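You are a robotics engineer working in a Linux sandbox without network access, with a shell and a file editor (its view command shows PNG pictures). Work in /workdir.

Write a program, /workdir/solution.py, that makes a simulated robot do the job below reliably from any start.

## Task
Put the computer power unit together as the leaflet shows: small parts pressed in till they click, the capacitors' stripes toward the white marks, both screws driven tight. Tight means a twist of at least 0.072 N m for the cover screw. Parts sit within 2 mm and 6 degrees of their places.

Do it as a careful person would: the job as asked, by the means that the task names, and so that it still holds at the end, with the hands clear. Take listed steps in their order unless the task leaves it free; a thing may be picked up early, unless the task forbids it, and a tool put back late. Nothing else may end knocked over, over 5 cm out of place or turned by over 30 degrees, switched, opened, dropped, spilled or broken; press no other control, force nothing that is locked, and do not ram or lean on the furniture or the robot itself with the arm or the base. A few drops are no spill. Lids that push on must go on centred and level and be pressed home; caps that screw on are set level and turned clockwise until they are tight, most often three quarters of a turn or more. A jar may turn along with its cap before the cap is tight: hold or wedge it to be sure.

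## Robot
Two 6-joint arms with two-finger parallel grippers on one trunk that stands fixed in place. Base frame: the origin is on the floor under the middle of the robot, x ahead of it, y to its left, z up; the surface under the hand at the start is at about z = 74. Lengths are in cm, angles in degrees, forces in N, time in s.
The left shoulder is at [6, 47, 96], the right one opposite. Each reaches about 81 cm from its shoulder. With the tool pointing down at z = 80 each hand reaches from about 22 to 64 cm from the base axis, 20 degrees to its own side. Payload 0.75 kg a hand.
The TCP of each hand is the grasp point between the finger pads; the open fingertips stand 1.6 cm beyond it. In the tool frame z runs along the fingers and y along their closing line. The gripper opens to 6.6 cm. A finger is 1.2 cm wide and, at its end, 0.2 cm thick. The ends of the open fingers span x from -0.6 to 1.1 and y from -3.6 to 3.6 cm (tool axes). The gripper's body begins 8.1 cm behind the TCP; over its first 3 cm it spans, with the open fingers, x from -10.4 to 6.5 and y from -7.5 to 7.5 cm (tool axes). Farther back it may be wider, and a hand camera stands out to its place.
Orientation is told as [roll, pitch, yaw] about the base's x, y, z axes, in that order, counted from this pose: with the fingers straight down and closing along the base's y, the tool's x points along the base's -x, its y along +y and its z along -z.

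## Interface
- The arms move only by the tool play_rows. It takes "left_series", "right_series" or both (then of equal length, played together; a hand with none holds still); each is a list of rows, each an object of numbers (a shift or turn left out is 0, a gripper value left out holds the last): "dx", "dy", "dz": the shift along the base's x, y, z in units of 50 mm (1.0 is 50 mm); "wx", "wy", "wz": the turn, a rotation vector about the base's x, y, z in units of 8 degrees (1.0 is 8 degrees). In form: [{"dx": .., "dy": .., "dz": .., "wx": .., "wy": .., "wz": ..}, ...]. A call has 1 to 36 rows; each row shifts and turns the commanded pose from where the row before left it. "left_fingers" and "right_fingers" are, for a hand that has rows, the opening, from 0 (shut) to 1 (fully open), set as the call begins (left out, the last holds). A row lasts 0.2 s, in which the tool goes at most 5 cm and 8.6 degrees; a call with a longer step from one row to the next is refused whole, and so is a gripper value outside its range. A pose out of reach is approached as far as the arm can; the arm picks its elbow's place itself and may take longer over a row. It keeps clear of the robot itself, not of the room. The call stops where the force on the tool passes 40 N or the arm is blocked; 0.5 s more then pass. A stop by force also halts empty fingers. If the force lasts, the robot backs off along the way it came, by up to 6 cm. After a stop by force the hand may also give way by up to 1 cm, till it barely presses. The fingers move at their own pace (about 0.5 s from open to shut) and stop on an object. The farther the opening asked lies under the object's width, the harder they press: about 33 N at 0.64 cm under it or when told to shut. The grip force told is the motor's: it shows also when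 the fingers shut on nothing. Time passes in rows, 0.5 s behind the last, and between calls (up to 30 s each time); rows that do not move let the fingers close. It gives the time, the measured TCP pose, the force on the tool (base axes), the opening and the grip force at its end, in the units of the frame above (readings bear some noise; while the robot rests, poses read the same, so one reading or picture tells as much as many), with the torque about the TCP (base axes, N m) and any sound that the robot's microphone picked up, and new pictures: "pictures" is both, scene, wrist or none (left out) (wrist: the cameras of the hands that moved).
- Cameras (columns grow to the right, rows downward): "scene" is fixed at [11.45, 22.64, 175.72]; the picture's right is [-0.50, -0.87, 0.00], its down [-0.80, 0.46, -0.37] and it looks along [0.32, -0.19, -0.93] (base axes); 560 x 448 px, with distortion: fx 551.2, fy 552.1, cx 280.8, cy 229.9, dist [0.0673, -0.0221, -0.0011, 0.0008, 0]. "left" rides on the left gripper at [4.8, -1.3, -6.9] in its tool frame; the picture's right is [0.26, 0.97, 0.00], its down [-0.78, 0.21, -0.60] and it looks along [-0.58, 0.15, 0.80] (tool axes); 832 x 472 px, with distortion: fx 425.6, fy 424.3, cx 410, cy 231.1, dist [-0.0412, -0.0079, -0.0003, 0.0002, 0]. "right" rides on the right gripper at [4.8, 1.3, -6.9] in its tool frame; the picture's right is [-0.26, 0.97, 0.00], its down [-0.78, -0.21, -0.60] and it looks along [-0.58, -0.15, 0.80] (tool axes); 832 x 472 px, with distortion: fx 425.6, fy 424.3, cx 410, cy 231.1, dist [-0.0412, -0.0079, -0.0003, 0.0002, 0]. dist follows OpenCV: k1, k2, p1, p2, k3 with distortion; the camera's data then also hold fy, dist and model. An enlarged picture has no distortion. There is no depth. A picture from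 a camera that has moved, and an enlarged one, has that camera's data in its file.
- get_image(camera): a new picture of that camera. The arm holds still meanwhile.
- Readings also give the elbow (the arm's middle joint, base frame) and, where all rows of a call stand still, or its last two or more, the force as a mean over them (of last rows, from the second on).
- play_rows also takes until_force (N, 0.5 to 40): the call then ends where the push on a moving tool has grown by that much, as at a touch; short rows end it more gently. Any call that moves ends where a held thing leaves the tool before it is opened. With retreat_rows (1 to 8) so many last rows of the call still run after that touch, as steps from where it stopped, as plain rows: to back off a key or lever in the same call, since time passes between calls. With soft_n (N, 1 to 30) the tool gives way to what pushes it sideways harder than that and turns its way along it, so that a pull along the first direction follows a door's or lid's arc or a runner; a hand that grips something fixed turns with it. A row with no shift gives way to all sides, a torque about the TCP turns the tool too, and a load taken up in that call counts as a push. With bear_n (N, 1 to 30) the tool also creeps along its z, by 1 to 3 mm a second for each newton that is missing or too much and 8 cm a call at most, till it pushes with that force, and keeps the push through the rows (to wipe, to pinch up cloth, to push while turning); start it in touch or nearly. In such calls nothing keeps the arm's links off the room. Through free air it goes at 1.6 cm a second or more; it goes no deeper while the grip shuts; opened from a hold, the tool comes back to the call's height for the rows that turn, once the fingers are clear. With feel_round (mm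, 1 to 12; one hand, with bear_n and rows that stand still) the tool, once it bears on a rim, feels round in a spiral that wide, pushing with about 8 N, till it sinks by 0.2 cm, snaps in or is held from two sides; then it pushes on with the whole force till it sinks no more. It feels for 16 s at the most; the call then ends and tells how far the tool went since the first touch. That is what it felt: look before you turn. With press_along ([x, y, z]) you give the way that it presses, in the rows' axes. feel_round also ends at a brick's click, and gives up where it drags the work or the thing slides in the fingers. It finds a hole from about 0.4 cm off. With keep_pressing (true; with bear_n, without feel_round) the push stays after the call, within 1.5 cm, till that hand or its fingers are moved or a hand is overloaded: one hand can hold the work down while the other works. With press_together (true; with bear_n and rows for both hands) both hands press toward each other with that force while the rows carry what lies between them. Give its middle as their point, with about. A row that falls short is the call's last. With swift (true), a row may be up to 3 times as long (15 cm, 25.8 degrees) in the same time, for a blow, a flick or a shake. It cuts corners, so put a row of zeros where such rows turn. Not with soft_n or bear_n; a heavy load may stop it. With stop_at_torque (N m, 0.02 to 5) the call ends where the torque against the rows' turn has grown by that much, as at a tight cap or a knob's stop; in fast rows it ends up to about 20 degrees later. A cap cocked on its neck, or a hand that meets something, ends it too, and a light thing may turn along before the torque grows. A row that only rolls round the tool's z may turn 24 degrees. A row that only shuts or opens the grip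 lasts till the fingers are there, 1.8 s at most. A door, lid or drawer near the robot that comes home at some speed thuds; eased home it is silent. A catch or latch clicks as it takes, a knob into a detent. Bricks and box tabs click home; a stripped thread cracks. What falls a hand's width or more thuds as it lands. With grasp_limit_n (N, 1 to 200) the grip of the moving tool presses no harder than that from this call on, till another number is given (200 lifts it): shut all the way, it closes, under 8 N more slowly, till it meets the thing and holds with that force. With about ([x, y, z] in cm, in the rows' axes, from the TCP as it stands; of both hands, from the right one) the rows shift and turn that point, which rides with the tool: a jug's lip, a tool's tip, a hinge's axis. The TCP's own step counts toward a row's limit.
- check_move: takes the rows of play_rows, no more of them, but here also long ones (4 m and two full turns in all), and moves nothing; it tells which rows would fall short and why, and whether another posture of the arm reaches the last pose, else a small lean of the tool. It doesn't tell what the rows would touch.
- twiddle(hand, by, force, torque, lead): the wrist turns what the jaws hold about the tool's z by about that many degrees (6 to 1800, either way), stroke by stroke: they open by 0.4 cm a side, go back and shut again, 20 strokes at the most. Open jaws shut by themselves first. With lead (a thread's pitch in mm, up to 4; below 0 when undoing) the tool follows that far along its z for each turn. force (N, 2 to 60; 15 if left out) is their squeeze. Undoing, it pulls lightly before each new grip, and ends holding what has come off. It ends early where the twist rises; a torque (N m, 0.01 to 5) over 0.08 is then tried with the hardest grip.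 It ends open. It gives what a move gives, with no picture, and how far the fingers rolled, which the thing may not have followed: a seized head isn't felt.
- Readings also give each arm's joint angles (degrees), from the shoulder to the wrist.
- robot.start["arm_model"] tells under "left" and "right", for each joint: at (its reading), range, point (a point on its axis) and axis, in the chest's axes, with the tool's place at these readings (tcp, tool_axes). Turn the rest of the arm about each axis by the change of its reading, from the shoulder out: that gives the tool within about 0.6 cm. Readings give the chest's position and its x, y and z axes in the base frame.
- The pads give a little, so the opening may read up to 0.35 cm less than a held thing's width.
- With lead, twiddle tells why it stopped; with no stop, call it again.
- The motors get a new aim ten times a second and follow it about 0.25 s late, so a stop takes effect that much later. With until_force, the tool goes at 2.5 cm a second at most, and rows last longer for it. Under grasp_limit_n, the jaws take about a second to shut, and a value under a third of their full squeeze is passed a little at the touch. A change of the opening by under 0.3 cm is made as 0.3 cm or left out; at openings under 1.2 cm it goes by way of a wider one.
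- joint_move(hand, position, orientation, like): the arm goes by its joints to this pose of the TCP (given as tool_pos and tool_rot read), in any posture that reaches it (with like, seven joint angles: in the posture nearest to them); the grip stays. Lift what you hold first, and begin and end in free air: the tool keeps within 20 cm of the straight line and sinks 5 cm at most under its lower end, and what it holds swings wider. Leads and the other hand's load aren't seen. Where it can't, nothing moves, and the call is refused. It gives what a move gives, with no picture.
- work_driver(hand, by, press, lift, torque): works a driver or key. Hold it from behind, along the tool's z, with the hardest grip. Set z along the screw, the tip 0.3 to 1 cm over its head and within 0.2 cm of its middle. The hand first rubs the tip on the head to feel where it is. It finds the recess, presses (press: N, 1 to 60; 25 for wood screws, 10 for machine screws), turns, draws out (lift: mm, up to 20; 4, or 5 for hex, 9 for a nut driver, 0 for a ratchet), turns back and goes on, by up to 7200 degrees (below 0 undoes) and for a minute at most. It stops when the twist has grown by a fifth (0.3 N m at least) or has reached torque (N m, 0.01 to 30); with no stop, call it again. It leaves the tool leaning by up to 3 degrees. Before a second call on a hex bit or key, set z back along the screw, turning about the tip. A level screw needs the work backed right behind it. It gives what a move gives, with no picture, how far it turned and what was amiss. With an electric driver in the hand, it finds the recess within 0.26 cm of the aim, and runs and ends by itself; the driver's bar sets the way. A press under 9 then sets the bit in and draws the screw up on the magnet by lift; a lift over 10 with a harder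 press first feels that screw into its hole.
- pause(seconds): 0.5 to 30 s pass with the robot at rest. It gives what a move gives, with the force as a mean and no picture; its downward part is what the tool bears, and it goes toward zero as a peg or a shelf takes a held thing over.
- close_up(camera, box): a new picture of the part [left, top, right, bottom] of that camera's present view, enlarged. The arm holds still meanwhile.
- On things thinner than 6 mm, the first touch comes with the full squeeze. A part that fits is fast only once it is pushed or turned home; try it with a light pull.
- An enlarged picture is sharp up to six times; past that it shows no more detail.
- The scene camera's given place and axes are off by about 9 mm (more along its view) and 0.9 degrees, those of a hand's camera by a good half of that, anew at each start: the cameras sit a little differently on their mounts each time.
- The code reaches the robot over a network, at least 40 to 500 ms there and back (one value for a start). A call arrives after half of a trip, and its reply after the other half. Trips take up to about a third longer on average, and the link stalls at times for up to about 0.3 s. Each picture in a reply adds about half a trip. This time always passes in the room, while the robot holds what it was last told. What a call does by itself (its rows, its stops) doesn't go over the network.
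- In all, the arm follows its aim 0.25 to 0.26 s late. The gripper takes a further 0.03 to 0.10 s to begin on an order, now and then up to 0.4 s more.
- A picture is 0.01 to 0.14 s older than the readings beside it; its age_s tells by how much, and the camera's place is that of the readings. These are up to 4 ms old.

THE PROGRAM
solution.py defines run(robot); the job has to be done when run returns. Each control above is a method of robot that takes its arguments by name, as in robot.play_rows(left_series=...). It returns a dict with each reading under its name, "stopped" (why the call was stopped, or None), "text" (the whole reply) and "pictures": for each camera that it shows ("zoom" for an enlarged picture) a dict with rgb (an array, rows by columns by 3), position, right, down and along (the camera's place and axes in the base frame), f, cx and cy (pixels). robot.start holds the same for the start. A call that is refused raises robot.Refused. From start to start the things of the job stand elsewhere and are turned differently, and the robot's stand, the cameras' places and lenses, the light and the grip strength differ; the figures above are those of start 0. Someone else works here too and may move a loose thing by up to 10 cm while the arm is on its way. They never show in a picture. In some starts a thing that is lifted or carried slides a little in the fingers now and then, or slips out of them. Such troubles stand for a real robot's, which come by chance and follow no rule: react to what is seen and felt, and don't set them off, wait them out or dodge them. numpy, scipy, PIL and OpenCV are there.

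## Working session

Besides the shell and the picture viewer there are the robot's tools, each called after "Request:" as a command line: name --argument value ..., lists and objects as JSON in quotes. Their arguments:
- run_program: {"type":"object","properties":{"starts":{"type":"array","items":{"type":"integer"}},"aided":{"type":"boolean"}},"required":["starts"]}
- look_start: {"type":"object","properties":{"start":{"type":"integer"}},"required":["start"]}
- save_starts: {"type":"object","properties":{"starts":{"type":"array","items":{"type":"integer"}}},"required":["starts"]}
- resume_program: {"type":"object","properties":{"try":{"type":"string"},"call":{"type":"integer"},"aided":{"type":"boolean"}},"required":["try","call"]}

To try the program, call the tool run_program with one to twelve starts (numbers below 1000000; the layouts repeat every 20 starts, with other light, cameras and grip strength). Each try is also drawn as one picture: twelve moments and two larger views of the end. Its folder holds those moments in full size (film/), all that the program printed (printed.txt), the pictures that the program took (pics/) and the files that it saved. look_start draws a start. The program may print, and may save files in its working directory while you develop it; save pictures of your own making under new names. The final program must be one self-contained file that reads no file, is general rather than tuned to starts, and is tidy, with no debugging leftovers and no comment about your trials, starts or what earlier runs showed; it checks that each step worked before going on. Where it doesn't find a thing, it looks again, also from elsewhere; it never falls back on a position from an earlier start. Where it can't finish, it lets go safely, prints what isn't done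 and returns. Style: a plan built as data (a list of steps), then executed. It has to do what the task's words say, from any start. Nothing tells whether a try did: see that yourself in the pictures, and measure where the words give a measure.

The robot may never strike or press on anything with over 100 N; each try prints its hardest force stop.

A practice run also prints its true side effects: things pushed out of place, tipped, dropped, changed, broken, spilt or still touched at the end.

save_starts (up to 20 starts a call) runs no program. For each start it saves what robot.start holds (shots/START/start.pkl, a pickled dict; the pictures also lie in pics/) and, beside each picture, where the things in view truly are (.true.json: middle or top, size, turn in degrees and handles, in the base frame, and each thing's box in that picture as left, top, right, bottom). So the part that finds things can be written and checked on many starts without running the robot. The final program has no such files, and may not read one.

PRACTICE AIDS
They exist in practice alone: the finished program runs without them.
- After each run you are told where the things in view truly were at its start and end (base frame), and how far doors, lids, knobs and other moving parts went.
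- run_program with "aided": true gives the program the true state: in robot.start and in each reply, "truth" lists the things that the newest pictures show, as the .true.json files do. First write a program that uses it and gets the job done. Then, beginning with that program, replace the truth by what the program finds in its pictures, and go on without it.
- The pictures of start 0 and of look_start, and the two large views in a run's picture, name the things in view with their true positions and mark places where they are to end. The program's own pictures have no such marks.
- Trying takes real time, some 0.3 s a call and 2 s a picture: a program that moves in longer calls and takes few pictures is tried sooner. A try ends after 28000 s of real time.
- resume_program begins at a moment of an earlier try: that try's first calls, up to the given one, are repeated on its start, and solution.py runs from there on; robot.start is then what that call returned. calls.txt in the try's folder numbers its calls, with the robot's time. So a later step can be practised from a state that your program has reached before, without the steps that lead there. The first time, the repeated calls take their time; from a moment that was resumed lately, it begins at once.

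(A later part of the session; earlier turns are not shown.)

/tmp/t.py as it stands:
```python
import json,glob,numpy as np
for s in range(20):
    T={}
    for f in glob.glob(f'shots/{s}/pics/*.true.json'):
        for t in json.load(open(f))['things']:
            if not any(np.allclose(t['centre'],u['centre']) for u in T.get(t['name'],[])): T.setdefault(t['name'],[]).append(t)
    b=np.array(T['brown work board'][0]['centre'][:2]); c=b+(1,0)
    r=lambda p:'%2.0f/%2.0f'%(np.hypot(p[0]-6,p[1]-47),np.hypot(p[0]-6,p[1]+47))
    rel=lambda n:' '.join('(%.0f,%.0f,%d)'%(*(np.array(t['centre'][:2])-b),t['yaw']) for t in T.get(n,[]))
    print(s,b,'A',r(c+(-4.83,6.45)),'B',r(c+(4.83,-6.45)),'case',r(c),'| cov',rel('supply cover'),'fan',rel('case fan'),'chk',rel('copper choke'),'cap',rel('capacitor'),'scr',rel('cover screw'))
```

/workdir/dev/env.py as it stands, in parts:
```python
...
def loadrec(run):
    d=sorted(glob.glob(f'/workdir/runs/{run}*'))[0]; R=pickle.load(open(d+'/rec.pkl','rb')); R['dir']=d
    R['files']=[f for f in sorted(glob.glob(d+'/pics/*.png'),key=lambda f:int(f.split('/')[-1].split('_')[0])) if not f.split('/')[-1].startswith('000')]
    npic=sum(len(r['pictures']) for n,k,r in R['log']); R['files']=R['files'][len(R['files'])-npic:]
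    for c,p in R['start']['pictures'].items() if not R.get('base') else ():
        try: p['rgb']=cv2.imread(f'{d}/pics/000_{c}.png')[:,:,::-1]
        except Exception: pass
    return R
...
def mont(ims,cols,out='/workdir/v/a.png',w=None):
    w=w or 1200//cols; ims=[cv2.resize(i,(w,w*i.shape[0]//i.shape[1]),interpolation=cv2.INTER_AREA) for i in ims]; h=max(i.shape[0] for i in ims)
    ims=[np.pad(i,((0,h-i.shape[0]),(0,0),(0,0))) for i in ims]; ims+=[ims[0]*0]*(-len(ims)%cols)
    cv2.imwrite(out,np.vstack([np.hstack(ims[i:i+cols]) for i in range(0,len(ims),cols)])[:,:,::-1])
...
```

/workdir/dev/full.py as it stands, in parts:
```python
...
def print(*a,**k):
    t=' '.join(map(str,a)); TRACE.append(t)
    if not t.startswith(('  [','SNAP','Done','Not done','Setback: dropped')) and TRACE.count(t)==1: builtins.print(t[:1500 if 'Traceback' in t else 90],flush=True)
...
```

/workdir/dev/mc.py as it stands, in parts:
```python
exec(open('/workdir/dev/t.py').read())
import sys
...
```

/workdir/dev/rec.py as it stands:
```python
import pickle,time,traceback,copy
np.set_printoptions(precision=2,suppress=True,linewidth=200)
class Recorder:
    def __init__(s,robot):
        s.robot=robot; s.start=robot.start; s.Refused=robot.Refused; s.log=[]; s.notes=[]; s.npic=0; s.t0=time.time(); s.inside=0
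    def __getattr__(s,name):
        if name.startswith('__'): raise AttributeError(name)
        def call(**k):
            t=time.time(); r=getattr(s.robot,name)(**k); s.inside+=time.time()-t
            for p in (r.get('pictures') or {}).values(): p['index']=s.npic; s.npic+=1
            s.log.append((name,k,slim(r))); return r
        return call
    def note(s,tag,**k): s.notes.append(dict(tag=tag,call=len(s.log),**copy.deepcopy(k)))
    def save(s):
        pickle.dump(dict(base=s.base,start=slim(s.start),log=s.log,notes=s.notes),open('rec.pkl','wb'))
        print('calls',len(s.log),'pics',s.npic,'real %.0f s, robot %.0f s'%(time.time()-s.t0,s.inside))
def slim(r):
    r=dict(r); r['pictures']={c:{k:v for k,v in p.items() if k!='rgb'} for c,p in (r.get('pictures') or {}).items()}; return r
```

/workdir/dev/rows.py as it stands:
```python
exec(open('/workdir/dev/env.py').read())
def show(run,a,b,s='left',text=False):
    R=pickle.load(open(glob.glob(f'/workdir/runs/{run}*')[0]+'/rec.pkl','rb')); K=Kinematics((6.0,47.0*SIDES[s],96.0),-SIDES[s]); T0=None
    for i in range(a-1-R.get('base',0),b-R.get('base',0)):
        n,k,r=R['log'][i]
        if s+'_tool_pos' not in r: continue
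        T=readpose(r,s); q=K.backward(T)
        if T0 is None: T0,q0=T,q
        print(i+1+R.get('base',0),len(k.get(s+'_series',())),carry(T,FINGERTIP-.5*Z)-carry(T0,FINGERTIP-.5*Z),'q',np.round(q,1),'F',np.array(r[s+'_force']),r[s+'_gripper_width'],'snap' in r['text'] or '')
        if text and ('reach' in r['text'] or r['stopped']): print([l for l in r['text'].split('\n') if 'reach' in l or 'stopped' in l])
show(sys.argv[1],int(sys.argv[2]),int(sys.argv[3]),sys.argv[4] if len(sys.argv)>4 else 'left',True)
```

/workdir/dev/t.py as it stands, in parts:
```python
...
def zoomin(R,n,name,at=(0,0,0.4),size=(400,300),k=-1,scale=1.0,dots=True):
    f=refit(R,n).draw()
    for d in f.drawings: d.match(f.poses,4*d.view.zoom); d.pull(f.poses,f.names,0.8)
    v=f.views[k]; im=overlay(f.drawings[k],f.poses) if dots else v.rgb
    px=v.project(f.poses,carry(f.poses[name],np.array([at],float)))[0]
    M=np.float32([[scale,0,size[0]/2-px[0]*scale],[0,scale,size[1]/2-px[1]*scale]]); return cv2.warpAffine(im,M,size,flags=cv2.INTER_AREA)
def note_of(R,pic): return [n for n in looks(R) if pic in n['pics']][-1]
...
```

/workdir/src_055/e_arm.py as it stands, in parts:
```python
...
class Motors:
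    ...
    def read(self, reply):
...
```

View /workdir/v/a.png

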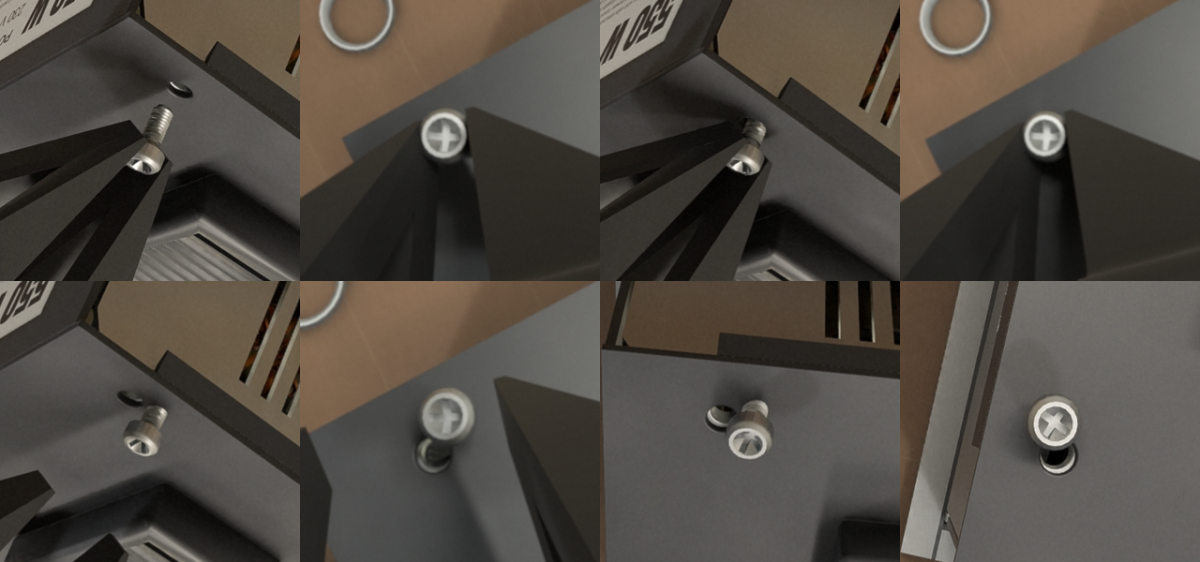

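```bash
cd /workdir && export OMP_NUM_THREADS=1 OPENBLAS_NUM_THREADS=1 && python3 dev/rows.py 056_start117 1330 1348 right | cut -c1-220; cat src/e_arm.py
```

```text
1330 4 [0. 0. 0.] q [ 50.9  45.   65.5  22.1  36.5 140.7] F [-5.1 -6.2  1.8] 0.78 
1331 4 [-0.04  0.07  0.04] q [ 50.9  45.   65.5  22.7  36.4 140.6] F [-5.5 -6.8  1.1] 0.78 
1332 4 [-0.12  0.17 -0.19] q [ 50.9  45.3  65.5  23.2  36.2 139.9] F [-2.3 -1.7  2.6] 0.78 
1333 4 [ 0.03  0.04 -0.58] q [ 50.9  45.7  65.5  22.5  36.  140.5] F [-0.4  0.6  1.6] 0.78 
1334 4 [ 0.06  0.17 -0.55] q [ 50.9  45.7  65.5  23.3  35.6 139.9] F [-2.1 -2.1  1.7] 0.78 
1335 4 [-0.1   0.01 -1.04] q [ 50.9  46.2  65.2  22.8  36.5 140. ] F [-5.3 -4.7  4.3] 0.78 
1336 4 [ 0.03  0.1  -1.02] q [ 50.8  46.3  65.2  23.4  36.  139.1] F [0.8 0.6 4.4] 0.78 
1337 4 [-0.01  0.05 -1.02] q [ 50.8  46.3  65.1  23.3  36.3 139.5] F [-4.1 -4.5  6.1] 0.78 
1338 4 [-0.02  0.06 -1.04] q [ 50.7  46.4  64.9  23.5  36.7 139. ] F [-5.3 -6.9  7.9] 0.78 
1339 2 [ 0.03  0.09 -0.99] q [ 50.7  46.3  65.   23.5  36.4 139.2] F [-5.6 -7.1  0.2] 0.78 
1342 2 [ 0.03  0.1  -1.  ] q [ 50.7  46.4  64.9  23.5  36.4 139.1] F [-0.4 -1.   2.8] 0.78 
1343 4 [ 0.15  0.03 -1.  ] q [ 50.6  46.4  64.8  23.3  36.5 139.4] F [-0.5 -0.2  3.9] 2.48 
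1344 11 [ 0.02 -0.05  1.7 ] q [ 50.6  44.2  63.3  21.8  40.4 140.8] F [ 0.7  0.5 -5.8] 2.48 
# ---------------------------------------------------------------- arms

SIDES = {'left': 1, 'right': -1}
FULL_OPENING = 6.6
ROW_SHIFT, ROW_TURN = 5.0, 8.0
FRICTION_BAND = np.array([0.2, 0.58, 0.24, 0.06, 0.05, 0.15])
ROCKING = np.array([0, 0, 0, 0, 0, 1.2])
GRAVITY_SAG = np.array([0.0, -1.4, -0.2, 0.0, 0.0, 0.0])
STIFFNESS = np.array([0.75, 4.6, 4.0, 0.52, 0.85, 0.18])
WANDER = np.array([0.05, 0.05, 0.05, 0.2, 0.2, 0.2])


class Trouble(Exception):
    """A step went wrong; the text tells how."""


def camera_pose(picture):
    axes = np.c_[picture['right'], picture['down'], picture['along']]
    return pose(picture['position'], Rotation.from_matrix(axes).as_matrix())


def as_row(step):
    return dict(zip(('dx', 'dy', 'dz', 'wx', 'wy', 'wz'), (step / np.repeat([ROW_SHIFT, ROW_TURN], 3)).tolist()))


def rows_between(start, end):
    step = gap(start, end)
    count = int(max(norm(step[:3]) / ROW_SHIFT, norm(step[3:]) / ROW_TURN) / 0.95) + 1
    return [as_row(step / count)] * count


class Motors:
    """Drives an arm by its joint readings.

    A joint moves only once its command is ahead of it by its friction band. That
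    lead is tracked, and is added to each move in the way that the joint has to go.
    """

    def __init__(self, robot, side):
        self.robot, self.side = robot, side
        self.kinematics = Kinematics((6.0, 47.0 * SIDES[side], 96.0), -SIDES[side])
        self.lead, self.push, self.clicked = np.zeros(6), np.zeros(6), False
        self.read(robot.start)

    def read(self, reply):
        side = self.side
        rotation = Rotation.from_euler('xyz', reply[side + '_tool_rot'], degrees=True).as_matrix() @ DOWN
        self.reply = reply
        self.locate(pose(reply[side + '_tool_pos'], rotation))
        self.opening = reply[side + '_gripper_width']
        self.force = np.array(reply.get(side + '_mean force', reply[side + '_force']))
        self.clicked |= 'snap' in reply['text'] or 'click' in reply['text']

    def locate(self, reading):
        self.reading, self.joints = reading, self.kinematics.backward(reading)

    def crept(self, note, news):
        """Note where the arm is after it has stood still: its joints creep towards the command meanwhile."""
        command = self.joints + self.lead
        note(news)
        self.lead = command - self.joints

    def leverage(self, joints):
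        """How much each joint is loaded, against a hand that is 50 cm out."""
        return np.array([1, norm((self.kinematics.forward(joints)[:3, 3] - self.kinematics.shoulder)[:2]) / 50, 1, 1, 1, 1])

    def rows(self, commands):
        tools = [self.kinematics.forward(q + GRAVITY_SAG * self.leverage(q)) for q in [self.joints + self.lead, *commands]]
        return [row for start, end in zip(tools, tools[1:]) for row in rows_between(start, end)]

    def play(self, commands, fine=False, **options):
        """Lead the command through these joint angles; tells whether every row was played.

        The robot ignores steps under about a millimetre, so fine moves rock the hand a little as they go.
        """
        if not np.isfinite(commands).all():
            raise Trouble(f'the {self.side} hand cannot reach that far')
        if fine:
            commands = [q + ROCKING * (-1)**k for k, q in enumerate(commands + commands[-1:])] + commands[-1:]
        rows = self.rows(commands)
        for first in range(0, len(rows), 36):
            self.read(self.robot.play_rows(**{self.side + '_series': rows[first:first + 36]}, **options))
            if self.reply['stopped'] or 'out of reach' in self.reply['text']:
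                self.lead, self.push = np.zeros(6), np.zeros(6)
                return False
        self.lead = commands[-1] - self.joints
        return True

    def follow(self, path, touching=False, pushes=None, **options):
        """Move along these joint angles, with a further lead for each if it is to push; tells whether every row was played."""
        band = FRICTION_BAND * self.leverage(path[-1])
        lead, way, commands = self.lead - self.push, np.zeros(6), []
        last = turned = self.joints
        for joints in path:
            now = np.where(np.abs(joints - last) > 0.03, np.sign(joints - last), 0)
            turned = np.where(now * way < 0, last, turned)
            way, last = np.where(now, now, way), np.where(now, joints, last)
            lead = np.where(now, now * np.maximum(band, now * lead), lead)
            commands.append(joints + lead)
        pushes = np.zeros((len(commands), 6)) if pushes is None else pushes
        commands, self.push = list(commands + pushes), pushes[-1]
        if not self.play(commands + commands[-1:], **options):
            return False
        if not touching:
            self.lead = np.where((self.joints - turned) * way > 0.1, way * band, self.lead)
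        return True

    def ease(self):
        """Have the next move begin without the lead that has built up against something."""
        self.push = self.lead

    def set_opening(self, width, wait=3):
        fingers = {self.side + '_fingers': float(np.clip(width / FULL_OPENING, 0, 1))}
        self.play([self.joints + self.lead] * wait, **fingers)

    def gape(self):
        """The true gap between the fingers; the reading is less while they squeeze."""
        return self.opening + 0.15 * (self.reply[self.side + '_finger_force'] > 15)

    def may_reach(self, joints):
        """Whether the robot finds this posture clear of its own body."""
        tools = [self.kinematics.forward(q) for q in np.linspace(self.joints, joints, 8)]
        rows = [as_row(gap(start, end)) for start, end in zip(tools, tools[1:])]
        return "robot's body" not in self.robot.check_move(**{self.side + '_series': rows})['text']


class Arm(Motors):
    """An arm in the world's axes. A Kalman filter learns, from each look, where the hand truly is.

    Its state holds four errors of six numbers each: of the robot's stand, of the
    joint readings, of the hand on the wrist, and a small rest that wanders as the arm moves.
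    """

    def __init__(self, robot, side):
        self.errors, self.stand = np.zeros(24), np.eye(4)
        self.doubt = spread_of(1.5, 1.5, 1, 0.4, 0.4, 2, *[2.0] * 6, *[0.12] * 3, *[0.7] * 3, *WANDER)
        self.reading, self.failed_poses = None, []
        super().__init__(robot, side)
        self.mount = self.told_mount = inverse(self.reading) @ camera_pose(robot.start['pictures'][side])

    def locate(self, reading):
        before = self.reading
        super().locate(reading)
        if before is not None:
            kept = math.exp(-norm(gap(before, self.reading) / np.repeat([8.0, 25.0], 3)))
            fade = np.r_[np.ones(18), np.full(6, kept)]
            self.errors *= fade
            self.doubt *= np.outer(fade, fade)
            self.doubt[18:, 18:] += (1 - kept**2) * spread_of(*WANDER)

    def unsettle(self, slack):
        """Allow that the hand is this much farther off than usual, as it is in a new kind of posture."""
        self.doubt[18:, 18:] += spread_of(*[slack] * 3, *[1.5 * slack] * 3)

    def ends(self):
        stand, _, hand, wander = self.errors.reshape(4, 6)
        return nudged(np.eye(4), stand) @ self.stand, nudged(np.eye(4), hand + wander)

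    def tool(self, joints=None):
        stand, hand = self.ends()
        return stand @ self.kinematics.forward((self.joints if joints is None else joints) + self.errors[6:12]) @ hand

    def joints_for(self, tools):
        stand, hand = self.ends()
        return self.kinematics.backward(inverse(stand) @ tools @ inverse(hand)) - self.errors[6:12]

    def jacobian(self, joints=None):
        joints = self.joints if joints is None else joints
        return both(self.ends()[0]) @ self.kinematics.jacobian(joints + self.errors[6:12])

    def spine(self):
        """Points along the hand and the forearm."""
        tool, points, _ = self.kinematics.chain(self.joints + self.errors[6:12])
        return carry(self.ends()[0], np.linspace([tool[:3, 3], points[3]], points[[3, 2]], 4).reshape(-1, 3))

    def sensitivity(self):
        tool = self.tool()
        return np.hstack([lever(tool[:3, 3]), self.jacobian(), both(tool), both(tool)])

    def belief(self):
        rows = self.sensitivity()
        return Belief(self.side, 'world', self.tool(), rows @ self.doubt @ rows.T)

    def learn(self, belief):
        """Take over what a fit made of this arm's own belief."""
        rows, before = self.sensitivity(), self.belief().spread
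        gain = self.doubt @ rows.T @ np.linalg.inv(before)
        for _ in range(3):
            self.errors += gain @ gap(self.tool(), belief.mean)
        self.doubt -= gain @ (before - belief.spread) @ gain.T
```

```bash
cd /workdir && sed -n '425,545p' runs/056_start108/trace.txt | grep -v 'trim left' | cut -c1-170; grep -n 'screw' runs/056_start108/trace.txt | head -20 | cut -c1-170
```

```text
  [862 t1359] travel left (-4.42 7.74 13.08|138 -82 37) q [ 45  25  95  13  31 148] cpu 0.1
  [864 t1359] look lwz reg 0.81/618 screw 1 0.86/24 (-4.83 6.72 10.87|0 0 30) ray [-0.09 -0.14 -0.99] pic 236
  [867 t1366] look rw reg 0.79/817 pic 237
  [867 t1366] HELPER 1 way [-0.22 -0.82  0.53] dist 38 y [-0.88 -0.48 -0.01] cpu 1
  [869 t1366] look lz+ reg 0.81/1566 screw 1 0.88/26 (-4.96 6.82 10.68|3 1 29) ray [-0.1  -0.13 -0.99] pic 239
  [872 t1369] look lz+ reg 0.82/1470 screw 1 0.82/25 (-4.78 6.37 8.96|0 -0 30) ray [-0.06 -0.17 -0.98] pic 241
  [884 t1386] touch left [-0.08  0.04 -0.24 -0.46  0.52 -0.2 ] F [-2.6  2.7  2.2]
  [886 t1386] look lz+ reg 0.81/1438 screw 1 0.86/15 (-4.70 6.37 7.95|0 -1 30) ray [-0.06 -0.16 -0.99] pic 243
  [887 t1387] pressed None clicked 0
  [892 t1392] look lwz+ reg 0.82/2286 screw 1 0.50/51 (-4.78 6.27 7.73|1 -0 30) pic 246
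  [895 t1404] travel left (-9.60 7.56 18.26|2 167 -22) q [52 20 90 -3 51 47] cpu 0.1
  [897 t1404] look lwz reg 0.82/1224 screw 1 0.18/25 (-4.80 6.27 7.69|0 -0 30) pic 248
  [897 t1404] FORGET screw 1
Setback: the screw 1 is not where it was.
  [899 t1409] travel left (-4.62 7.40 20.04|85 -140 36) q [41 25 81 20 56 91] cpu 0.0
  [901 t1409] look lwz reg 0.79/1283 pic 250
  [903 t1413] travel left (-9.47 7.43 18.17|2 167 -22) q [52 20 89 -3 51 47] cpu 0.0
  [905 t1413] look lwz reg 0.83/1457 pic 252
  [905 t1413] fallen screw 1 True (-5.49 8.13 0.58|92 -57 -72) up [-0.98 -0.14 -0.14] cpu 5
  [907 t1423] travel left (-7.54 9.30 18.64|85 -139 36) q [42 19 92 22 50 88] cpu 0.0
  [908 t1423] look lw reg 0.84/742 pic 253
  [909 t1423] look lz reg 0.88/548 screw 1 0.24/45 (-6.39 8.14 0.60|93 -57 -71) pic 254
  [909 t1423] FORGET screw 1
  [911 t1425] travel left (-10.95 8.35 16.06|85 -139 36) q [ 45  18 100  23  44  89] cpu 0.0
  [912 t1425] look lw reg 0.80/610 pic 255
  [917 t1430] travel left (-0.69 7.95 15.97|111 -125 39) q [ 41  29  83  13  44 112] cpu 0.0
  [918 t1430] look lw reg 0.74/671 pic 259
  [923 t1435] travel left (-11.29 20.85 16.19|110 -125 40) q [ 35   1 124  24  33  94] cpu 0.0
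  [924 t1435] look lw reg 0.79/540 pic 263
  [927 t1439] travel left (-0.51 20.91 15.95|111 -125 39) q [ 26  17 102  23  42  90] cpu 0.0
  [928 t1439] look lw reg 0.83/598 pic 265
  [930 t1443] travel left (-10.90 -4.41 16.07|86 -138 36) q [ 56  36  70  15  51 108] cpu 0.0
  [931 t1443] look lw reg 0.83/437 pic 266
  [938 t1449] travel left (-0.50 -5.29 16.08|111 -125 39) q [ 51  52  41   5  61 129] cpu 0.0
  [939 t1449] look lw reg 0.80/463 pic 271
  [943 t1454] travel left (10.17 7.10 16.07|134 -106 42) q [ 38  47  50   1  55 136] cpu 0.0
  [944 t1454] look lw reg 0.84/637 pic 273
  [946 t1458] travel left (10.32 19.76 16.04|-153 83 -44) q [ 29  31  79  -5  41 150] cpu 0.0
  [947 t1458] look lw reg 0.80/648 pic 274
  [950 t1472] travel right (10.67 -9.59 15.97|-105 -114 -48) q [ 29  46  56  33  53 101] cpu 0.1
  [951 t1472] look rw reg 0.76/485 pic 275
  [953 t1477] travel right (-6.81 -16.92 15.63|-1 -144 0) q [ 34  47  54  19 109  38] cpu 0.0
  [954 t1477] look rw reg 0.83/246 pic 276
  [959 t1481] travel right (0.49 -20.72 15.99|-4 -155 -20) q [24 42 58 21 94 28] cpu 0.0
  [960 t1481] look rw reg 0.81/248 pic 280
  [962 t1485] travel right (10.09 -19.56 16.16|-85 -139 -36) q [21 42 59 26 68 77] cpu 0.0
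  [963 t1485] look rw reg 0.85/100 pic 281
  [966 t1494] travel right (-12.89 -33.72 16.07|-147 -76 -58) q [ 21 -18 150  40  12 110] cpu 0.1
  [967 t1494] look rw reg 0.85/189 pic 282
  [969 t1500] travel right (0.64 -35.49 15.63|-80 -128 -41) q [ 0 23 98 40 69 48] cpu 0.2
  [970 t1500] look rw reg 0.85/168 pic 283
  [972 t1504] travel right (10.42 -32.79 16.29|-86 -139 -36) q [ 7 35 70 28 70 63] cpu 0.0
  [973 t1504] look rw reg 0.89/118 pic 284
  [976 t1516] travel left (-9.43 13.37 14.98|-109 -130 17) q [ 43  32  76   8  82 -43] cpu 0.1
  [977 t1516] look lw reg 0.79/764 pic 285
  [981 t1522] travel left (0.24 20.60 8.74|105 114 -47) q [ 19  36  89  41  61 -94] cpu 0.0
  [982 t1522] look lw reg 0.71/763 pic 288
  [986 t1526] travel left (-9.15 26.33 14.47|-156 -90 0) q [ 34  12 107  -4  61 -89] cpu 0.0
  [987 t1526] look lw reg 0.76/721 pic 291
  [991 t1530] travel left (-0.86 26.55 14.72|159 56 24) q [  30   14  106  -12   42 -108] cpu 0.0
  [992 t1530] look lw reg 0.74/569 pic 294
  [996 t1536] travel left (-9.92 0.38 14.97|161 -5 34) q [  62   29   84  -23   43 -113] cpu 0.0
  [997 t1536] look lw reg 0.83/577 pic 297
  [1002 t1540] travel left (-0.00 0.50 14.69|149 -33 45) q [  51   35   79  -11   27 -153] cpu 0.0
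  [1003 t1540] look lw reg 0.76/483 pic 301
  [1008 t1545] travel left (11.73 13.15 14.84|162 -4 35) q [  34   41   63   -4   47 -152] cpu 0.0
  [1009 t1545] look lw reg 0.84/559 pic 305
  [1011 t1548] travel left (12.85 26.68 14.56|164 27 21) q [  20   36   70    1   55 -146] cpu 0.0
  [1012 t1548] look lw reg 0.73/602 pic 306
  [1015 t1554] travel left (9.03 0.40 14.64|158 -6 52) q [  48   51   48  -24   45 -130] cpu 0.0
  [1016 t1554] look lw reg 0.84/576 pic 307
  [1019 t1558] travel left (-10.76 -11.90 14.60|150 -33 46) q [  68   45   60  -26   40 -127] cpu 0.0
  [1020 t1558] look lw reg 0.83/384 pic 308
  [1024 t1575] travel right (0.84 -15.21 15.68|-84 -147 -9) q [34 38 63 11 77 92] cpu 0.1
  [1025 t1575] look rw reg 0.88/307 pic 309
  [1027 t1578] travel right (10.70 -14.63 15.66|135 110 29) q [ 33  44  54  -3  62 136] cpu 0.0
  [1028 t1578] look rw reg 0.84/389 pic 310
  [1030 t1584] travel right (-16.09 -24.48 12.93|79 141 11) q [ 53   1 128 -26  41 130] cpu 0.1
  [1031 t1584] look rw reg 0.79/279 pic 311
  [1033 t1590] travel right (1.26 -21.91 12.88|109 131 -11) q [ 36  36  72 -12  76 120] cpu 0.1
  [1034 t1590] look rw reg 0.86/182 pic 312
  [1036 t1593] travel right (11.15 -25.04 14.38|129 108 13) q [ 27  39  64 -11  64 131] cpu 0.0
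  [1037 t1593] look rw reg 0.90/113 pic 313
Setback: the screw 1 is not to be found.
  [1039 t1598] travel right (-7.27 7.79 11.81|-111 -124 -40) q [ 58  48  57   5  46 140] cpu 0.0
  [1041 t1598] look rwz reg 0.85/1169 pic 315
  [1044 t1603] travel right (-12.66 9.05 9.40|27 163 18) q [ 67  57  42 -13  65  90] cpu 0.0
  [1046 t1603] look rwz reg 0.79/1398 pic 317
  [1046 t1603] fallen screw 1 True (-5.54 8.11 0.51|49 -76 -42) up [-0.99 -0.11  0.04] cpu 4
  [1048 t1611] travel right (-8.34 7.54 18.74|-85 -140 -36) q [ 56  47  45  14  63 116] cpu 0.0
  [1049 t1611] look rw reg 0.82/690 pic 318
  [1050 t1611] look rz reg 0.90/436 screw 1 0.71/85 (-6.46 8.08 0.46|50 -78 -42) pic 319
  [1053 t1615] FETCH screw 1 left (-7.67 8.33 1.87|168 -13 32) w0.9 span 1.1
  [1057 t1633] PLAY left False: stops so far: 1, the hardest at 47 N | stopped in row 9 (left hand): the force on the tool passed its limit at 47 N (the readings are from
Setback: the left hand was stopped on its way.
  [1059 t1636] travel left (-7.96 7.35 18.24|-161 53 -41) q [  59   23   87  -31   55 -148] cpu 0.0
  [1060 t1636] look lw reg 0.81/708 pic 320
  [1061 t1636] look lz reg 0.84/726 screw 1 0.78/80 (-6.45 8.05 0.44|49 -79 -43) pic 321
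  [1064 t1640] FETCH screw 1 left (-7.31 8.30 2.05|13 150 -13) w0.9 span 1.1
  [1066 t1652] travel left (-7.13 8.10 6.06|14 150 -13) q [ 55  31 102 -41  25  73] cpu 0.1
  [1068 t1652] look lwz reg 0.82/1009 screw 1 0.45/62 (-6.46 8.07 0.51|59 -73 -50) pic 323
  [1068 t1652] FORGET screw 1
Setback: the screw 1 is not where it was.
  [1070 t1660] travel left (-7.46 8.88 11.38|110 -125 40) q [ 46  23 102  16  29 110] cpu 0.1
  [1072 t1660] look lwz reg 0.84/1248 pic 325
  [1074 t1664] travel left (-11.94 9.30 9.87|2 167 -22) q [ 53  22 104  -4  34  49] cpu 0.0
  [1076 t1664] look lwz reg 0.83/1359 pic 327
  [1076 t1664] fallen screw 1 False False up False cpu 4
  [1078 t1673] travel left (-8.08 8.91 17.96|110 -126 39) q [ 46  17  98  11  40 117] cpu 0.0
  [1079 t1673] look lw reg 0.81/706 pic 328
  [1085 t1677] travel left (-11.26 7.96 16.24|111 -124 40) q [ 50  15 104  10  33 121] cpu 0.0
  [1086 t1677] look lw reg 0.82/551 pic 333
  [1093 t1689] travel left (0.51 18.38 11.08|110 125 -39) q [ 25  36  79  26  67 -74] cpu 0.1
  [1094 t1689] look lw reg 0.73/684 pic 338
  [1098 t1695] travel left (-8.91 18.73 15.73|-131 -81 -17) q [ 50  34  74 -21  95 -68] cpu 0.0
  [1099 t1695] look lw reg 0.78/608 pic 341
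  [1103 t1699] travel left (1.57 18.33 16.39|-145 -58 -24) q [ 44  45  54 -29  94 -95] cpu 0.0
  [1104 t1699] look lw reg 0.84/567 pic 344
  [1109 t1706] travel left (-11.39 -6.59 16.07|-161 53 -41) q [  70   49   47  -30   72 -145] cpu 0.1
3:  [14 t15] spotted screw 1 (-7.81 11.21 0.23|69 50 59)
16:  [48 t73] spotted screw 2 (-10.90 -3.45 0.23|52 74 90)
27:Done: have the screws within reach.
355:Done: have the screws within reach still.
399:  [818 t1270] look rz reg 0.87/486 screw 1 0.78/51 (-8.81 11.15 0.11|66 46 60) pic 220
400:  [821 t1283] PLAN screw 1 left lean 22>22 w0.9 final False to (-10.66 21.23 0.21|40 84 108) cpu 12
402:  [826 t1299] look lwz reg 0.81/708 screw 1 0.70/73 (-8.82 11.17 0.09|66 46 61) pic 222
404:  [828 t1302] look lz reg 0.85/381 screw 1 0.66/41 (-8.80 11.17 0.08|66 46 61) pic 223
407:  [834 t1312] look lz reg 0.80/243 screw 1 0.75/35 (-8.93 11.10 3.09|68 47 60) ray [-0.24 -0.07 -0.97] pic 224
408:  [834 t1312] picked screw 1 opening 0.78 True slide [ 0.01  0.06  0.08 -1.78 -0.07  0.  ]
410:  [837 t1316] look lwz reg 0.74/429 screw 1 0.72/51 (-11.47 20.88 2.39|40 84 107) ray [-0.04 -0.23 -0.97] pic 226
412:  [843 t1324] look lwz reg 0.81/792 screw 1 0.74/81 (-11.47 21.51 0.13|39 82 108) pic 228
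415:  [847 t1328] look lz reg 0.87/643 screw 1 0.73/51 (-11.49 21.53 0.14|39 82 109) pic 230
416:  [850 t1330] PLAN screw 1 left lean 45>30 w0.9 final True to (-3.80 6.48 8.02|0 0 30) cpu 0
418:  [853 t1335] look lwz reg 0.64/1026 screw 1 0.69/63 (-11.46 21.49 0.14|41 83 107) pic 232
420:  [855 t1338] look lz reg 0.67/521 screw 1 0.84/39 (-11.47 21.51 0.13|41 83 107) pic 233
423:  [860 t1346] look lz reg 0.69/359 screw 1 0.87/44 (-11.40 21.43 2.90|40 84 106) ray [-0.64 -0.71 -0.31] pic 234
424:  [860 t1346] picked screw 1 opening 0.78 True slide [ 0.02 -0.02 -0.02 -0.45  0.01  0.  ]
426:  [864 t1359] look lwz reg 0.81/618 screw 1 0.86/24 (-4.83 6.72 10.87|0 0 30) ray [-0.09 -0.14 -0.99] pic 236
429:  [869 t1366] look lz+ reg 0.81/1566 screw 1 0.88/26 (-4.96 6.82 10.68|3 1 29) ray [-0.1  -0.13 -0.99] pic 239
```

```bash
cd /workdir && cat src/h_search.py
```

```text
# ---------------------------------------------------------------- finding loose parts


def lying(kind, rotation):
    """The pose in which a part rests on the bench, turned like this, with its middle over the origin."""
    points, middle = MESHES[kind].points @ rotation.T, rotation @ MESHES[kind].middle
    return pose((-middle[0], -middle[1], -points[:, 2].min()), rotation)


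UPRIGHT = np.eye(3)
END_FOR_END = pose((0, 0, 4.0), turn(180 * X))
LETTERING = (-13.0, 0.8, 8.5)
# The paint that gives each loose part away, and the ways in which it can rest.
LOOSE = {
    'cover': ('slate', [lying('cover', UPRIGHT)]),
    'fan': ('black', [lying('fan', UPRIGHT)]),
    'capacitor': ('blue', [lying('capacitor', turn(-90 * Y)), lying('capacitor', UPRIGHT)]),
    'choke': ('copper', [lying('choke', turn(94 * X)), lying('choke', UPRIGHT)]),
    'screw': ('zinc', [lying('screw', turn(80 * X))]),
    'board': ('ochre', [lying('board', UPRIGHT)]),
    'fuse': ('ivory', [lying('fuse', UPRIGHT)]),
    'card': ('green', [lying('card', turn(-90 * Y))]),
}
TONE_WIDTHS = {'brown': (0.4, 0.1, 0.04), 'copper': (0.45, 0.35, 0.16), 'blue': (0.45, 0.25, 0.09),
               'orange': (0.6, 0.3, 0.12), 'ochre': (0.6, 0.35, 0.15), 'black': (0.5, 0.11, 0.04), 'slate': (0.55, 0.11, 0.04)}
Sighting = namedtuple('Sighting', 'match area support edges belief')


def is_big(kind):
    return MESHES[kind].radius > 4


def past_edge(points):
    """How far outside the work board some points lie."""
    return (np.abs(points[..., :2]) - (15, 38)).max(-1)


def on_floor(points):
    """The spots under some points, on the work board or on the table beside it."""
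    return points * (1, 1, 0) + np.multiply.outer(past_edge(points) > 0.3, TABLE_LEVEL * Z)


def has_paint(indices, *paints):
    return np.isin(indices, [list(PAINTS).index(paint) for paint in paints])


def widened(mask, size):
    return cv2.dilate(mask.astype(np.uint8), np.ones((size, size), np.uint8)) > 0


class Evidence:
    """How much better than the bare bench or table each paint explains the pixels of a view."""

    def __init__(self, drawing, poses):
        self.drawing, self.view, self.poses, self.maps = drawing, drawing.view, poses, {}
        ground = self.view.on_level(poses, np.indices(drawing.paint.shape)[::-1].transpose(1, 2, 0), 0.0)
        beyond = past_edge(ground)
        bench, brown = has_paint(drawing.paint, 'brown', 'line'), tones(PAINTS['brown'][:3])
        table = has_paint(drawing.paint, 'table') & (beyond < 18) & (ground[..., 0] > -15)
        self.bare = ~widened(~(bench | table), 5) & ~widened(drawing.hidden, 15)
        reddish = np.abs(self.view.tones[..., 1] - 0.43) < 0.24
        self.tones = self.view.tones + brown - self.usual(self.view.tones, bench & reddish, brown + 0.2 * X)
        grey = self.usual(self.tones, table & (beyond < 5) & (self.tones[..., 0] > brown[0]), tones((175, 175, 170)))
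        self.ground = np.where(bench, self.likelihood('brown'), self.likeness(grey, (0.25, 0.1, 0.04)))
        printed = (np.abs(ground[..., 0] - LETTERING[0]) < LETTERING[1]) & (np.abs(ground[..., 1]) < LETTERING[2])
        self.weights = np.float32(self.bare * np.where(printed, 0.4, 1.0))

    def among_things(self):
        """Let the things that are known count as ground too, where they look as drawn but for shading and shadows."""
        drawing, free = self.drawing, self.bare
        self.bare, drawn = ~widened(drawing.hidden, 15), tones(drawing.image())
        for paint in np.unique(drawing.paint):
            drawn[drawing.paint == paint] += self.usual(self.tones - drawn, drawing.paint == paint, 0.0)
        per_cm = self.view.f / np.percentile(drawing.depth[self.bare], 20)
        shading = np.uint8(np.clip(128 + 100 * (self.tones - drawn), 0, 255))
        drawn += (cv2.medianBlur(shading, 1 + 2 * min(int(1.2 * per_cm), 100)) - np.float32(128)) / 100
        drawn[..., 0] = np.clip(self.tones[..., 0], drawn[..., 0] - 0.25, drawn[..., 0])
        plain = self.likeness(drawn, (0.1, 0.06, 0.04))
        for operation, size in ((cv2.MORPH_OPEN, 0.12), (cv2.MORPH_CLOSE, 0.25)):
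            plain = cv2.morphologyEx(plain, operation, cv2.getStructuringElement(cv2.MORPH_ELLIPSE, (1 + 2 * int(size / 2 * per_cm),) * 2))
        self.ground = np.where(free, self.ground, plain + 1.5 * (plain > -1))
        self.weights, self.maps = np.where(free, self.weights, np.float32(0.8 * self.bare)), {}
        return self

    def usual(self, image, region, default):
        values = image[region & self.bare][::7]
        return np.median(values, 0) if len(values) > 70 else default

    def likeness(self, tone, widths):
        misses = (self.tones - tone) / np.float32(widths)
        return np.log(np.exp(-0.5 * np.einsum('ijk,ijk->ij', misses, misses)) + 0.03)

    def likelihood(self, paint):
        return self.likeness(tones(PAINTS[paint][:3]), TONE_WIDTHS.get(paint, (0.7, 0.13, 0.05)))

    def of(self, paint):
        """From -1, where a pixel is surely bare, to 1, where it surely has this paint."""
        if paint not in self.maps:
            self.maps[paint] = np.float32(np.clip((self.likelihood(paint) - self.ground) / 2.5, -1, 1) * self.weights)
        return self.maps[paint]

    def hot_spots(self, kind, rest, count, margin):
        """Places on the bench or in a margin round it where a part's main paint shows, in patches rather than in thin lines."""
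        mesh = MESHES[kind]
        height = carry(rest, mesh.middle)[2] * (1.2 if is_big(kind) else 1.0)
        xs, ys = np.arange(-16, 15 + margin, 0.1), np.arange(-38 - margin, 38 + margin, 0.1)
        ground = on_floor(corners(xs, ys, [0]).reshape(len(xs), -1, 3)) + height * Z
        pixels = self.view.project(self.poses, ground)
        seen = np.maximum(look_up(self.of(LOOSE[kind][0]), pixels), -0.2) * self.view.holds(pixels)
        patches = cv2.morphologyEx(seen, cv2.MORPH_OPEN, cv2.getStructuringElement(cv2.MORPH_ELLIPSE, (5, 5)))
        heat = cv2.GaussianBlur(0.3 * seen + 0.7 * patches, (0, 0), 3.4 * mesh.radius)
        spots = []
        for _ in range(count):
            _, peak, _, (column, row) = cv2.minMaxLoc(heat)
            if peak > 0.08:
                spots.append(on_floor(ground[row, column]))
            cv2.circle(heat, (column, row), int(12 * mesh.radius), -1, -1)
        return spots

    def cover(self, kind, places):
        """For each of a stack of poses: how much of a part's outline has its paints, in square cm."""
        mesh = MESHES[kind]
        points, face, area = surface_points(mesh, 260)
        local = inverse(self.view.camera(self.poses)) @ places
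        turned = np.swapaxes(local[:, :3, :3], 1, 2)
        points = points @ turned + local[:, None, :3, 3]
        facing = -np.einsum('ijk,ijk->ij', mesh.normals[face] @ turned, points) / np.linalg.norm(points, axis=2)
        pixels = self.view.pixels(points)
        facing *= self.view.holds(pixels) & (points[..., 2] < look_up(np.float32(self.drawing.depth), pixels) + 0.3)
        total = np.zeros(len(places))
        for paint in np.unique(mesh.paint[face]):
            mine = mesh.paint[face] == paint
            seen = look_up(self.of(list(PAINTS)[paint]), pixels[:, mine])
            total += area * (seen * np.maximum(facing[:, mine], 0)).sum(1)
        return total

    def best_place(self, kind, rest, spot, yaws):
        """The pose near a spot in which a part best fills what shows there."""
        reach, yaws = 0.6 * MESHES[kind].radius, np.asarray(yaws, float)
        for sweep in (12.0, 4.0, 0.0):
            shifts = spot + corners(*[np.linspace(-reach, reach, 7)] * 2, [0])
            places = np.repeat([pose(rotation=turn(yaw * Z)) @ rest for yaw in yaws], len(shifts), 0)
            places[:, :3, 3] += np.tile(shifts, (len(yaws), 1))
            scores = self.cover(kind, places)
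            best = int(np.argmax(scores))
            spot, reach = shifts[best % len(shifts)], reach / 3
            yaws = yaws[best // len(shifts)] + np.linspace(-sweep, sweep, 7)
        return places[best]

    def best_landing(self, kind, places, terrain):
        """The pose in which a part best fills what shows, of many that are strewn about these on the terrain."""
        mesh, random = MESHES[kind], np.random.default_rng(0)
        points, spread = surface_points(mesh, 80)[0], np.array([2.5, 2.5, 0.5, 25, 25, 25])
        for shrink in ((1, 1, 1, 0.6, 0.6, 0.6), (0.2, 0.2, 0.5, 0.6, 0.6, 0.6), 0.12, 0.06):
            before = np.repeat(places, 2400 // len(places), 0)
            steps, strewn = random.normal(size=(len(before), 6)) * spread * shrink, before.copy()
            strewn[:, :3, :3] = Rotation.from_rotvec(steps[:, 3:], degrees=True).as_matrix() @ before[:, :3, :3]
            strewn[:, :3, 3] += steps[:, :3] + (before - strewn)[:, :3, :3] @ mesh.middle
            outlines = points @ np.swapaxes(strewn[:, :3, :3], 1, 2) + strewn[:, None, :3, 3]
            room = (outlines[..., 2] - terrain.heights[terrain.cells(outlines)]).min(1)
            strewn[:, 2, 3] += np.clip(room, -0.5, 0) - room
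            places = strewn[np.argsort(-self.cover(kind, strewn))[:30]]
        return places[0]


def agreement(fit, evidence, name):
    """How well a part's paints show inside its outline and stop there (up to 1), and its area in square cm."""
    def mean(values, region):
        return values[region].sum() / max(evidence.weights[region].sum(), 1)

    drawing = next(drawing for drawing in fit.drawings if drawing.view is evidence.view)
    mine = drawing.owner == [body.frame for body in drawing.bodies].index(name)
    if not mine.any():
        return 0.0, 0.0
    shown = sum(evidence.of(list(PAINTS)[paint]) * (drawing.paint == paint) for paint in np.unique(drawing.paint[mine]))
    inside, outside = (cv2.distanceTransform(np.uint8(mask), cv2.DIST_L2, 3) * drawing.depth[mine].mean() / drawing.view.f
                       for mask in (mine, ~mine))
    spill = mean(evidence.of(LOOSE[kind_of(name)][0]), (outside > 0.15) & (outside < 0.6))
    area = np.square(drawing.depth[mine & evidence.bare] / drawing.view.f).sum()
    return mean(shown, inside > 0.07) - max(spill + 0.45, 0), float(area)


def resting_doubt(kind):
    return (1, 1, 0.04, 0.3, 0.3, 8) if is_big(kind) else (0.3, 0.3, 0.06, 4, 4, 10)


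def evidence_in(scene, view, without=()):
    poses = scene.poses()
    return Evidence(Drawing(view, scene.bodies(without), poses), poses)


def sighting_near(evidence, others, name, place, doubt, searching):
    """Fit a part to the picture, beginning at a pose that may be off by some doubt."""
    belief = Belief(name, 'world', place, spread_of(*doubt))
    fit = Fit([evidence.view], others + [Body(MESHES[kind_of(name)], name)], {**evidence.poses, name: place}, [belief])
    if searching:
        fit.search(name, belief.spread, (8, 4), 600).refine(8)
    fit.refine(5, 3)
    return Sighting(*agreement(fit, evidence, name), *fit.support(name), fit.belief(name))


def sighting_on_bench(scene, evidence, name, rest, spot):
    """The best way in which a part may rest on the bench near a spot."""
    kind, others = kind_of(name), [body._replace(blind=body.frame != 'world') for body in scene.bodies([name])]
    places = [evidence.best_place(kind, rest, spot, yaws) for yaws in np.arange(0, 180 if kind == 'cover' else 360, 15).reshape(2, -1)]
    return max((sighting_near(evidence, others, name, place, resting_doubt(kind), is_big(kind)) for place in places), key=merit)


def merit(sighting):
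    return sighting.match * sighting.area * sighting.support


def plausible(sighting, kind, strict):
    """Whether a sighting is worth a closer look or, if strict, can be believed. Print on the bench is much like a screw."""
    area, match, support, edges = (0.45, 0.75 if kind == 'screw' else 0.58, 0.66, 24) if strict else (0.2, 0.4, 0.5, 6)
    return (sighting.area > area * MESHES[kind].radius**2 * (0.5 if is_big(kind) else 1.0) and sighting.match > match
            and sighting.support > support and sighting.edges > edges)


def spot_part(scene, arm, view, name):
    """Look for a missing part in a view, and confirm it enlarged; tells whether it was found."""
    kind, evidence = kind_of(name), evidence_in(scene, view)
    rests, margin = LOOSE[kind][1], 7.0 if name in scene.dropped else 1.5
    hunches = [sighting_on_bench(scene, evidence, name, rest, spot) for rest in rests
               for spot in evidence.hot_spots(kind, rest, 2 if is_big(kind) else 4, margin)]
    tried = []
    for hunch in sorted(hunches, key=merit, reverse=True):
        spot = on_floor(carry(hunch.belief.mean, MESHES[kind].middle))
        if not plausible(hunch, kind, False) or past_edge(spot) > margin + 0.5 or any(norm(spot - other) < 1.5 for other in tried):
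            continue
        tried.append(spot)
        close = evidence_in(scene, scene.view(arm, scene.outline_of(name, 2.0, hunch.belief.mean)))
        best = max((sighting_on_bench(scene, close, name, rest, spot) for rest in rests), key=merit)
        if plausible(best, kind, True):
            scene.beliefs[name] = best.belief._replace(spread=best.belief.spread + spread_of(0.15, 0.15, 0.02, 0.5, 0.5, 1))
            return True
    return False


def rolled_level(place):
    """The pose of a part that is round about its y axis, rolled so that its x axis lies level."""
    across = unit(np.cross(place[:3, 1], Z))
    return pose(place[:3, 3], np.c_[across, place[:3, 1], np.cross(across, place[:3, 1])])


def spot_fallen(scene, views, terrain, name):
    """Look in views from different sides for a part that has fallen, maybe onto other things; tells whether it was found."""
    kind, others, found = kind_of(name), scene.bodies(), []
    last = scene.last_seen[name]
    spot = carry(last, MESHES[kind].middle) * (1, 1, 0)
    falls = last[2, 3] - np.arange(0.5, min(last[2, 3], 6.0), 1.0) if is_big(kind) else []
    below = [shifted(last, -fall * Z) for fall in (0, *falls)]
    for view in views:
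        evidence = evidence_in(scene, view).among_things()
        starts = [(place, (0.6, 0.6, 0.4, 4, 4, 6)) for place in (scene.taken_from[name], *below)]
        for rest, yaws in itertools.product(LOOSE[kind][1] * (not is_big(kind)), np.arange(0, 360, 15).reshape(3, -1)):
            places = np.array([pose(spot, turn(yaw * Z)) @ rest for yaw in yaws])
            starts.append((evidence.best_landing(kind, places, terrain), (0.3, 0.3, 0.4, 12, 12, 12)))
        for place, doubt in starts:
            hunch = sighting_near(evidence, others, name, place, doubt, True)
            if hunch.match > 0.1 and hunch.support > 0.5:
                belief = hunch.belief._replace(spread=spread_of(*doubt))
                fit = Fit(views, others + [Body(MESHES[kind], name)], {**evidence.poses, name: belief.mean}, [belief])
                share, count = fit.search(name, hunch.belief.spread, (6,), 600).refine(8, 5, 3).support(name)
                found.append((share * count / (count + 5), fit.belief(name)))
    share, belief = max(found, key=lambda entry: entry[0], default=(0, None))
    if share > 0.55:
        place = rolled_level(belief.mean) if kind == 'fuse' else belief.mean
        scene.beliefs[name] = Belief(name, 'world', place, belief.spread + spread_of(0.08, 0.08, 0.08, 1, 1, 1))
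    return share > 0.55


def facing_shown(scene, view, name):
    """The pose of a fan or capacitor, turned round where its marks say so; None if no marked face is in sight."""
    place = scene.pose_of(name)
    eye = carry(inverse(place), view.camera(scene.poses())[:3, 3]) - MESHES[kind_of(name)].middle
    circle = np.array([turn(angle * Z) @ -X for angle in range(0, 360, 4)])

    def shades(points):
        pixels = view.project(scene.poses(), carry(place, points))
        return look_up(view.tones, pixels) if view.holds(pixels, 3).all() else None

    if kind_of(name) == 'fan':
        hub = shades(0.8 * circle @ turn(90 * X) + (0, math.copysign(1.3, eye[1]), 4.05))
        if hub is None or abs(unit(eye)[1]) < 0.35:
            return None
        return place if (np.median(hub[:, 1]) > 0.6) == (eye[1] > 0) else place @ pose(rotation=turn(180 * Z))
    if eye[2] < 0:
        place, eye = place @ END_FOR_END, eye * (1, -1, -1)
    rim, disc = shades(0.92 * circle + 4 * Z), shades(0.45 * circle + 4 * Z)
    if rim is None or unit(eye - 2 * Z)[2] < 0.35:
        return None
    pale = sum(np.roll(rim[:, 0] + 0.5 * rim[:, 1], k) for k in range(-5, 6)) / 11
    if pale.max() - np.median(pale) + np.median(disc[:, 1]) - np.median(rim[:, 1]) < 0.65:
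        return place @ END_FOR_END
    return place @ pose(rotation=turn(4 * np.argmax(pale) * Z))
```

```bash
cd /workdir && export OMP_NUM_THREADS=1 OPENBLAS_NUM_THREADS=1 && rm -f v/a.png && cat > /tmp/a.py <<'E'
exec(open('/workdir/dev/t.py').read())
R=loadrec('056_start108')
ims=[]
for pic in (240,241,242,243,245,246,254,319,321,323):
    try:
        n=note_of(R,pic); k=n['pics'].index(pic)
        ims.append(zoomin(R,n,'screw 1',(0,0,0.9),(300,280),k,1.0,False))
    except Exception as e: print(pic,e)
mont(ims,5)
E
python3 /tmp/a.py; python3 dev/rows.py 056_start108 872 890 left | cut -c1-220
```

```text
873 4 [0. 0. 0.] q [ 45.1  27.   98.5  15.7  24.  144.6] F [-1.1  0.3  3.2] 0.78 
874 4 [ 0.11 -0.18  0.34] q [ 45.1  26.7  98.4  16.3  23.6 144.8] F [ 7.8 -6.6 -5.3] 0.78 
875 4 [-0.06 -0.13  0.31] q [ 45.1  26.7  98.5  16.5  24.1 143.8] F [ 5.4 -5.1 -3.3] 0.78 
876 4 [ 0.11 -0.09  0.35] q [ 45.1  26.7  98.5  15.6  23.7 145.5] F [ 3.5 -5.2 -3. ] 0.78 
877 4 [ 0.26 -0.1   0.21] q [ 45.1  26.9  98.5  15.4  23.1 145.7] F [ 1.  -2.1  3.3] 0.78 
878 4 [-0.02 -0.05 -0.26] q [ 45.1  27.3  98.6  16.2  23.5 144.7] F [-0.7  1.2  2.4] 0.78 
879 4 [ 0.12 -0.15 -0.49] q [ 45.1  27.7  98.6  16.7  22.8 144. ] F [-3.4  4.4  3.1] 0.78 
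880 4 [ 0.07 -0.17 -0.75] q [ 45.2  28.   98.6  16.4  22.6 144.3] F [-2.5  2.6  2.1] 0.78 
881 4 [ 0.12 -0.18 -0.74] q [ 45.2  28.   98.6  16.1  22.4 144.6] F [-0.7  1.1  5.6] 0.78 
882 4 [ 0.14 -0.17 -0.75] q [ 45.3  28.   98.5  15.8  22.5 145. ] F [-4.5  2.5  7.9] 0.78 
883 4 [ 0.14 -0.18 -0.75] q [ 45.3  28.   98.5  15.5  22.5 145. ] F [ 1.2 -1.1 11.1] 0.78 
884 2 [ 0.14 -0.17 -0.74] q [ 45.3  28.   98.4  15.6  22.6 145. ] F [-2.6  2.7  2.2] 0.78 
887 2 [ 0.14 -0.17 -0.74] q [ 45.3  28.   98.4  15.3  22.7 145.2] F [-4.5  4.8  3.7] 0.78 
888 4 [ 0.32 -0.07 -0.72] q [ 45.   28.1  98.3  16.1  22.7 144.5] F [-2.5  2.8  3.9] 2.47 
889 11 [0.13 0.13 1.9 ] q [ 45.1  25.1  97.2  12.5  27.4 148.2] F [ 0.5  1.  -6.4] 2.49 
```

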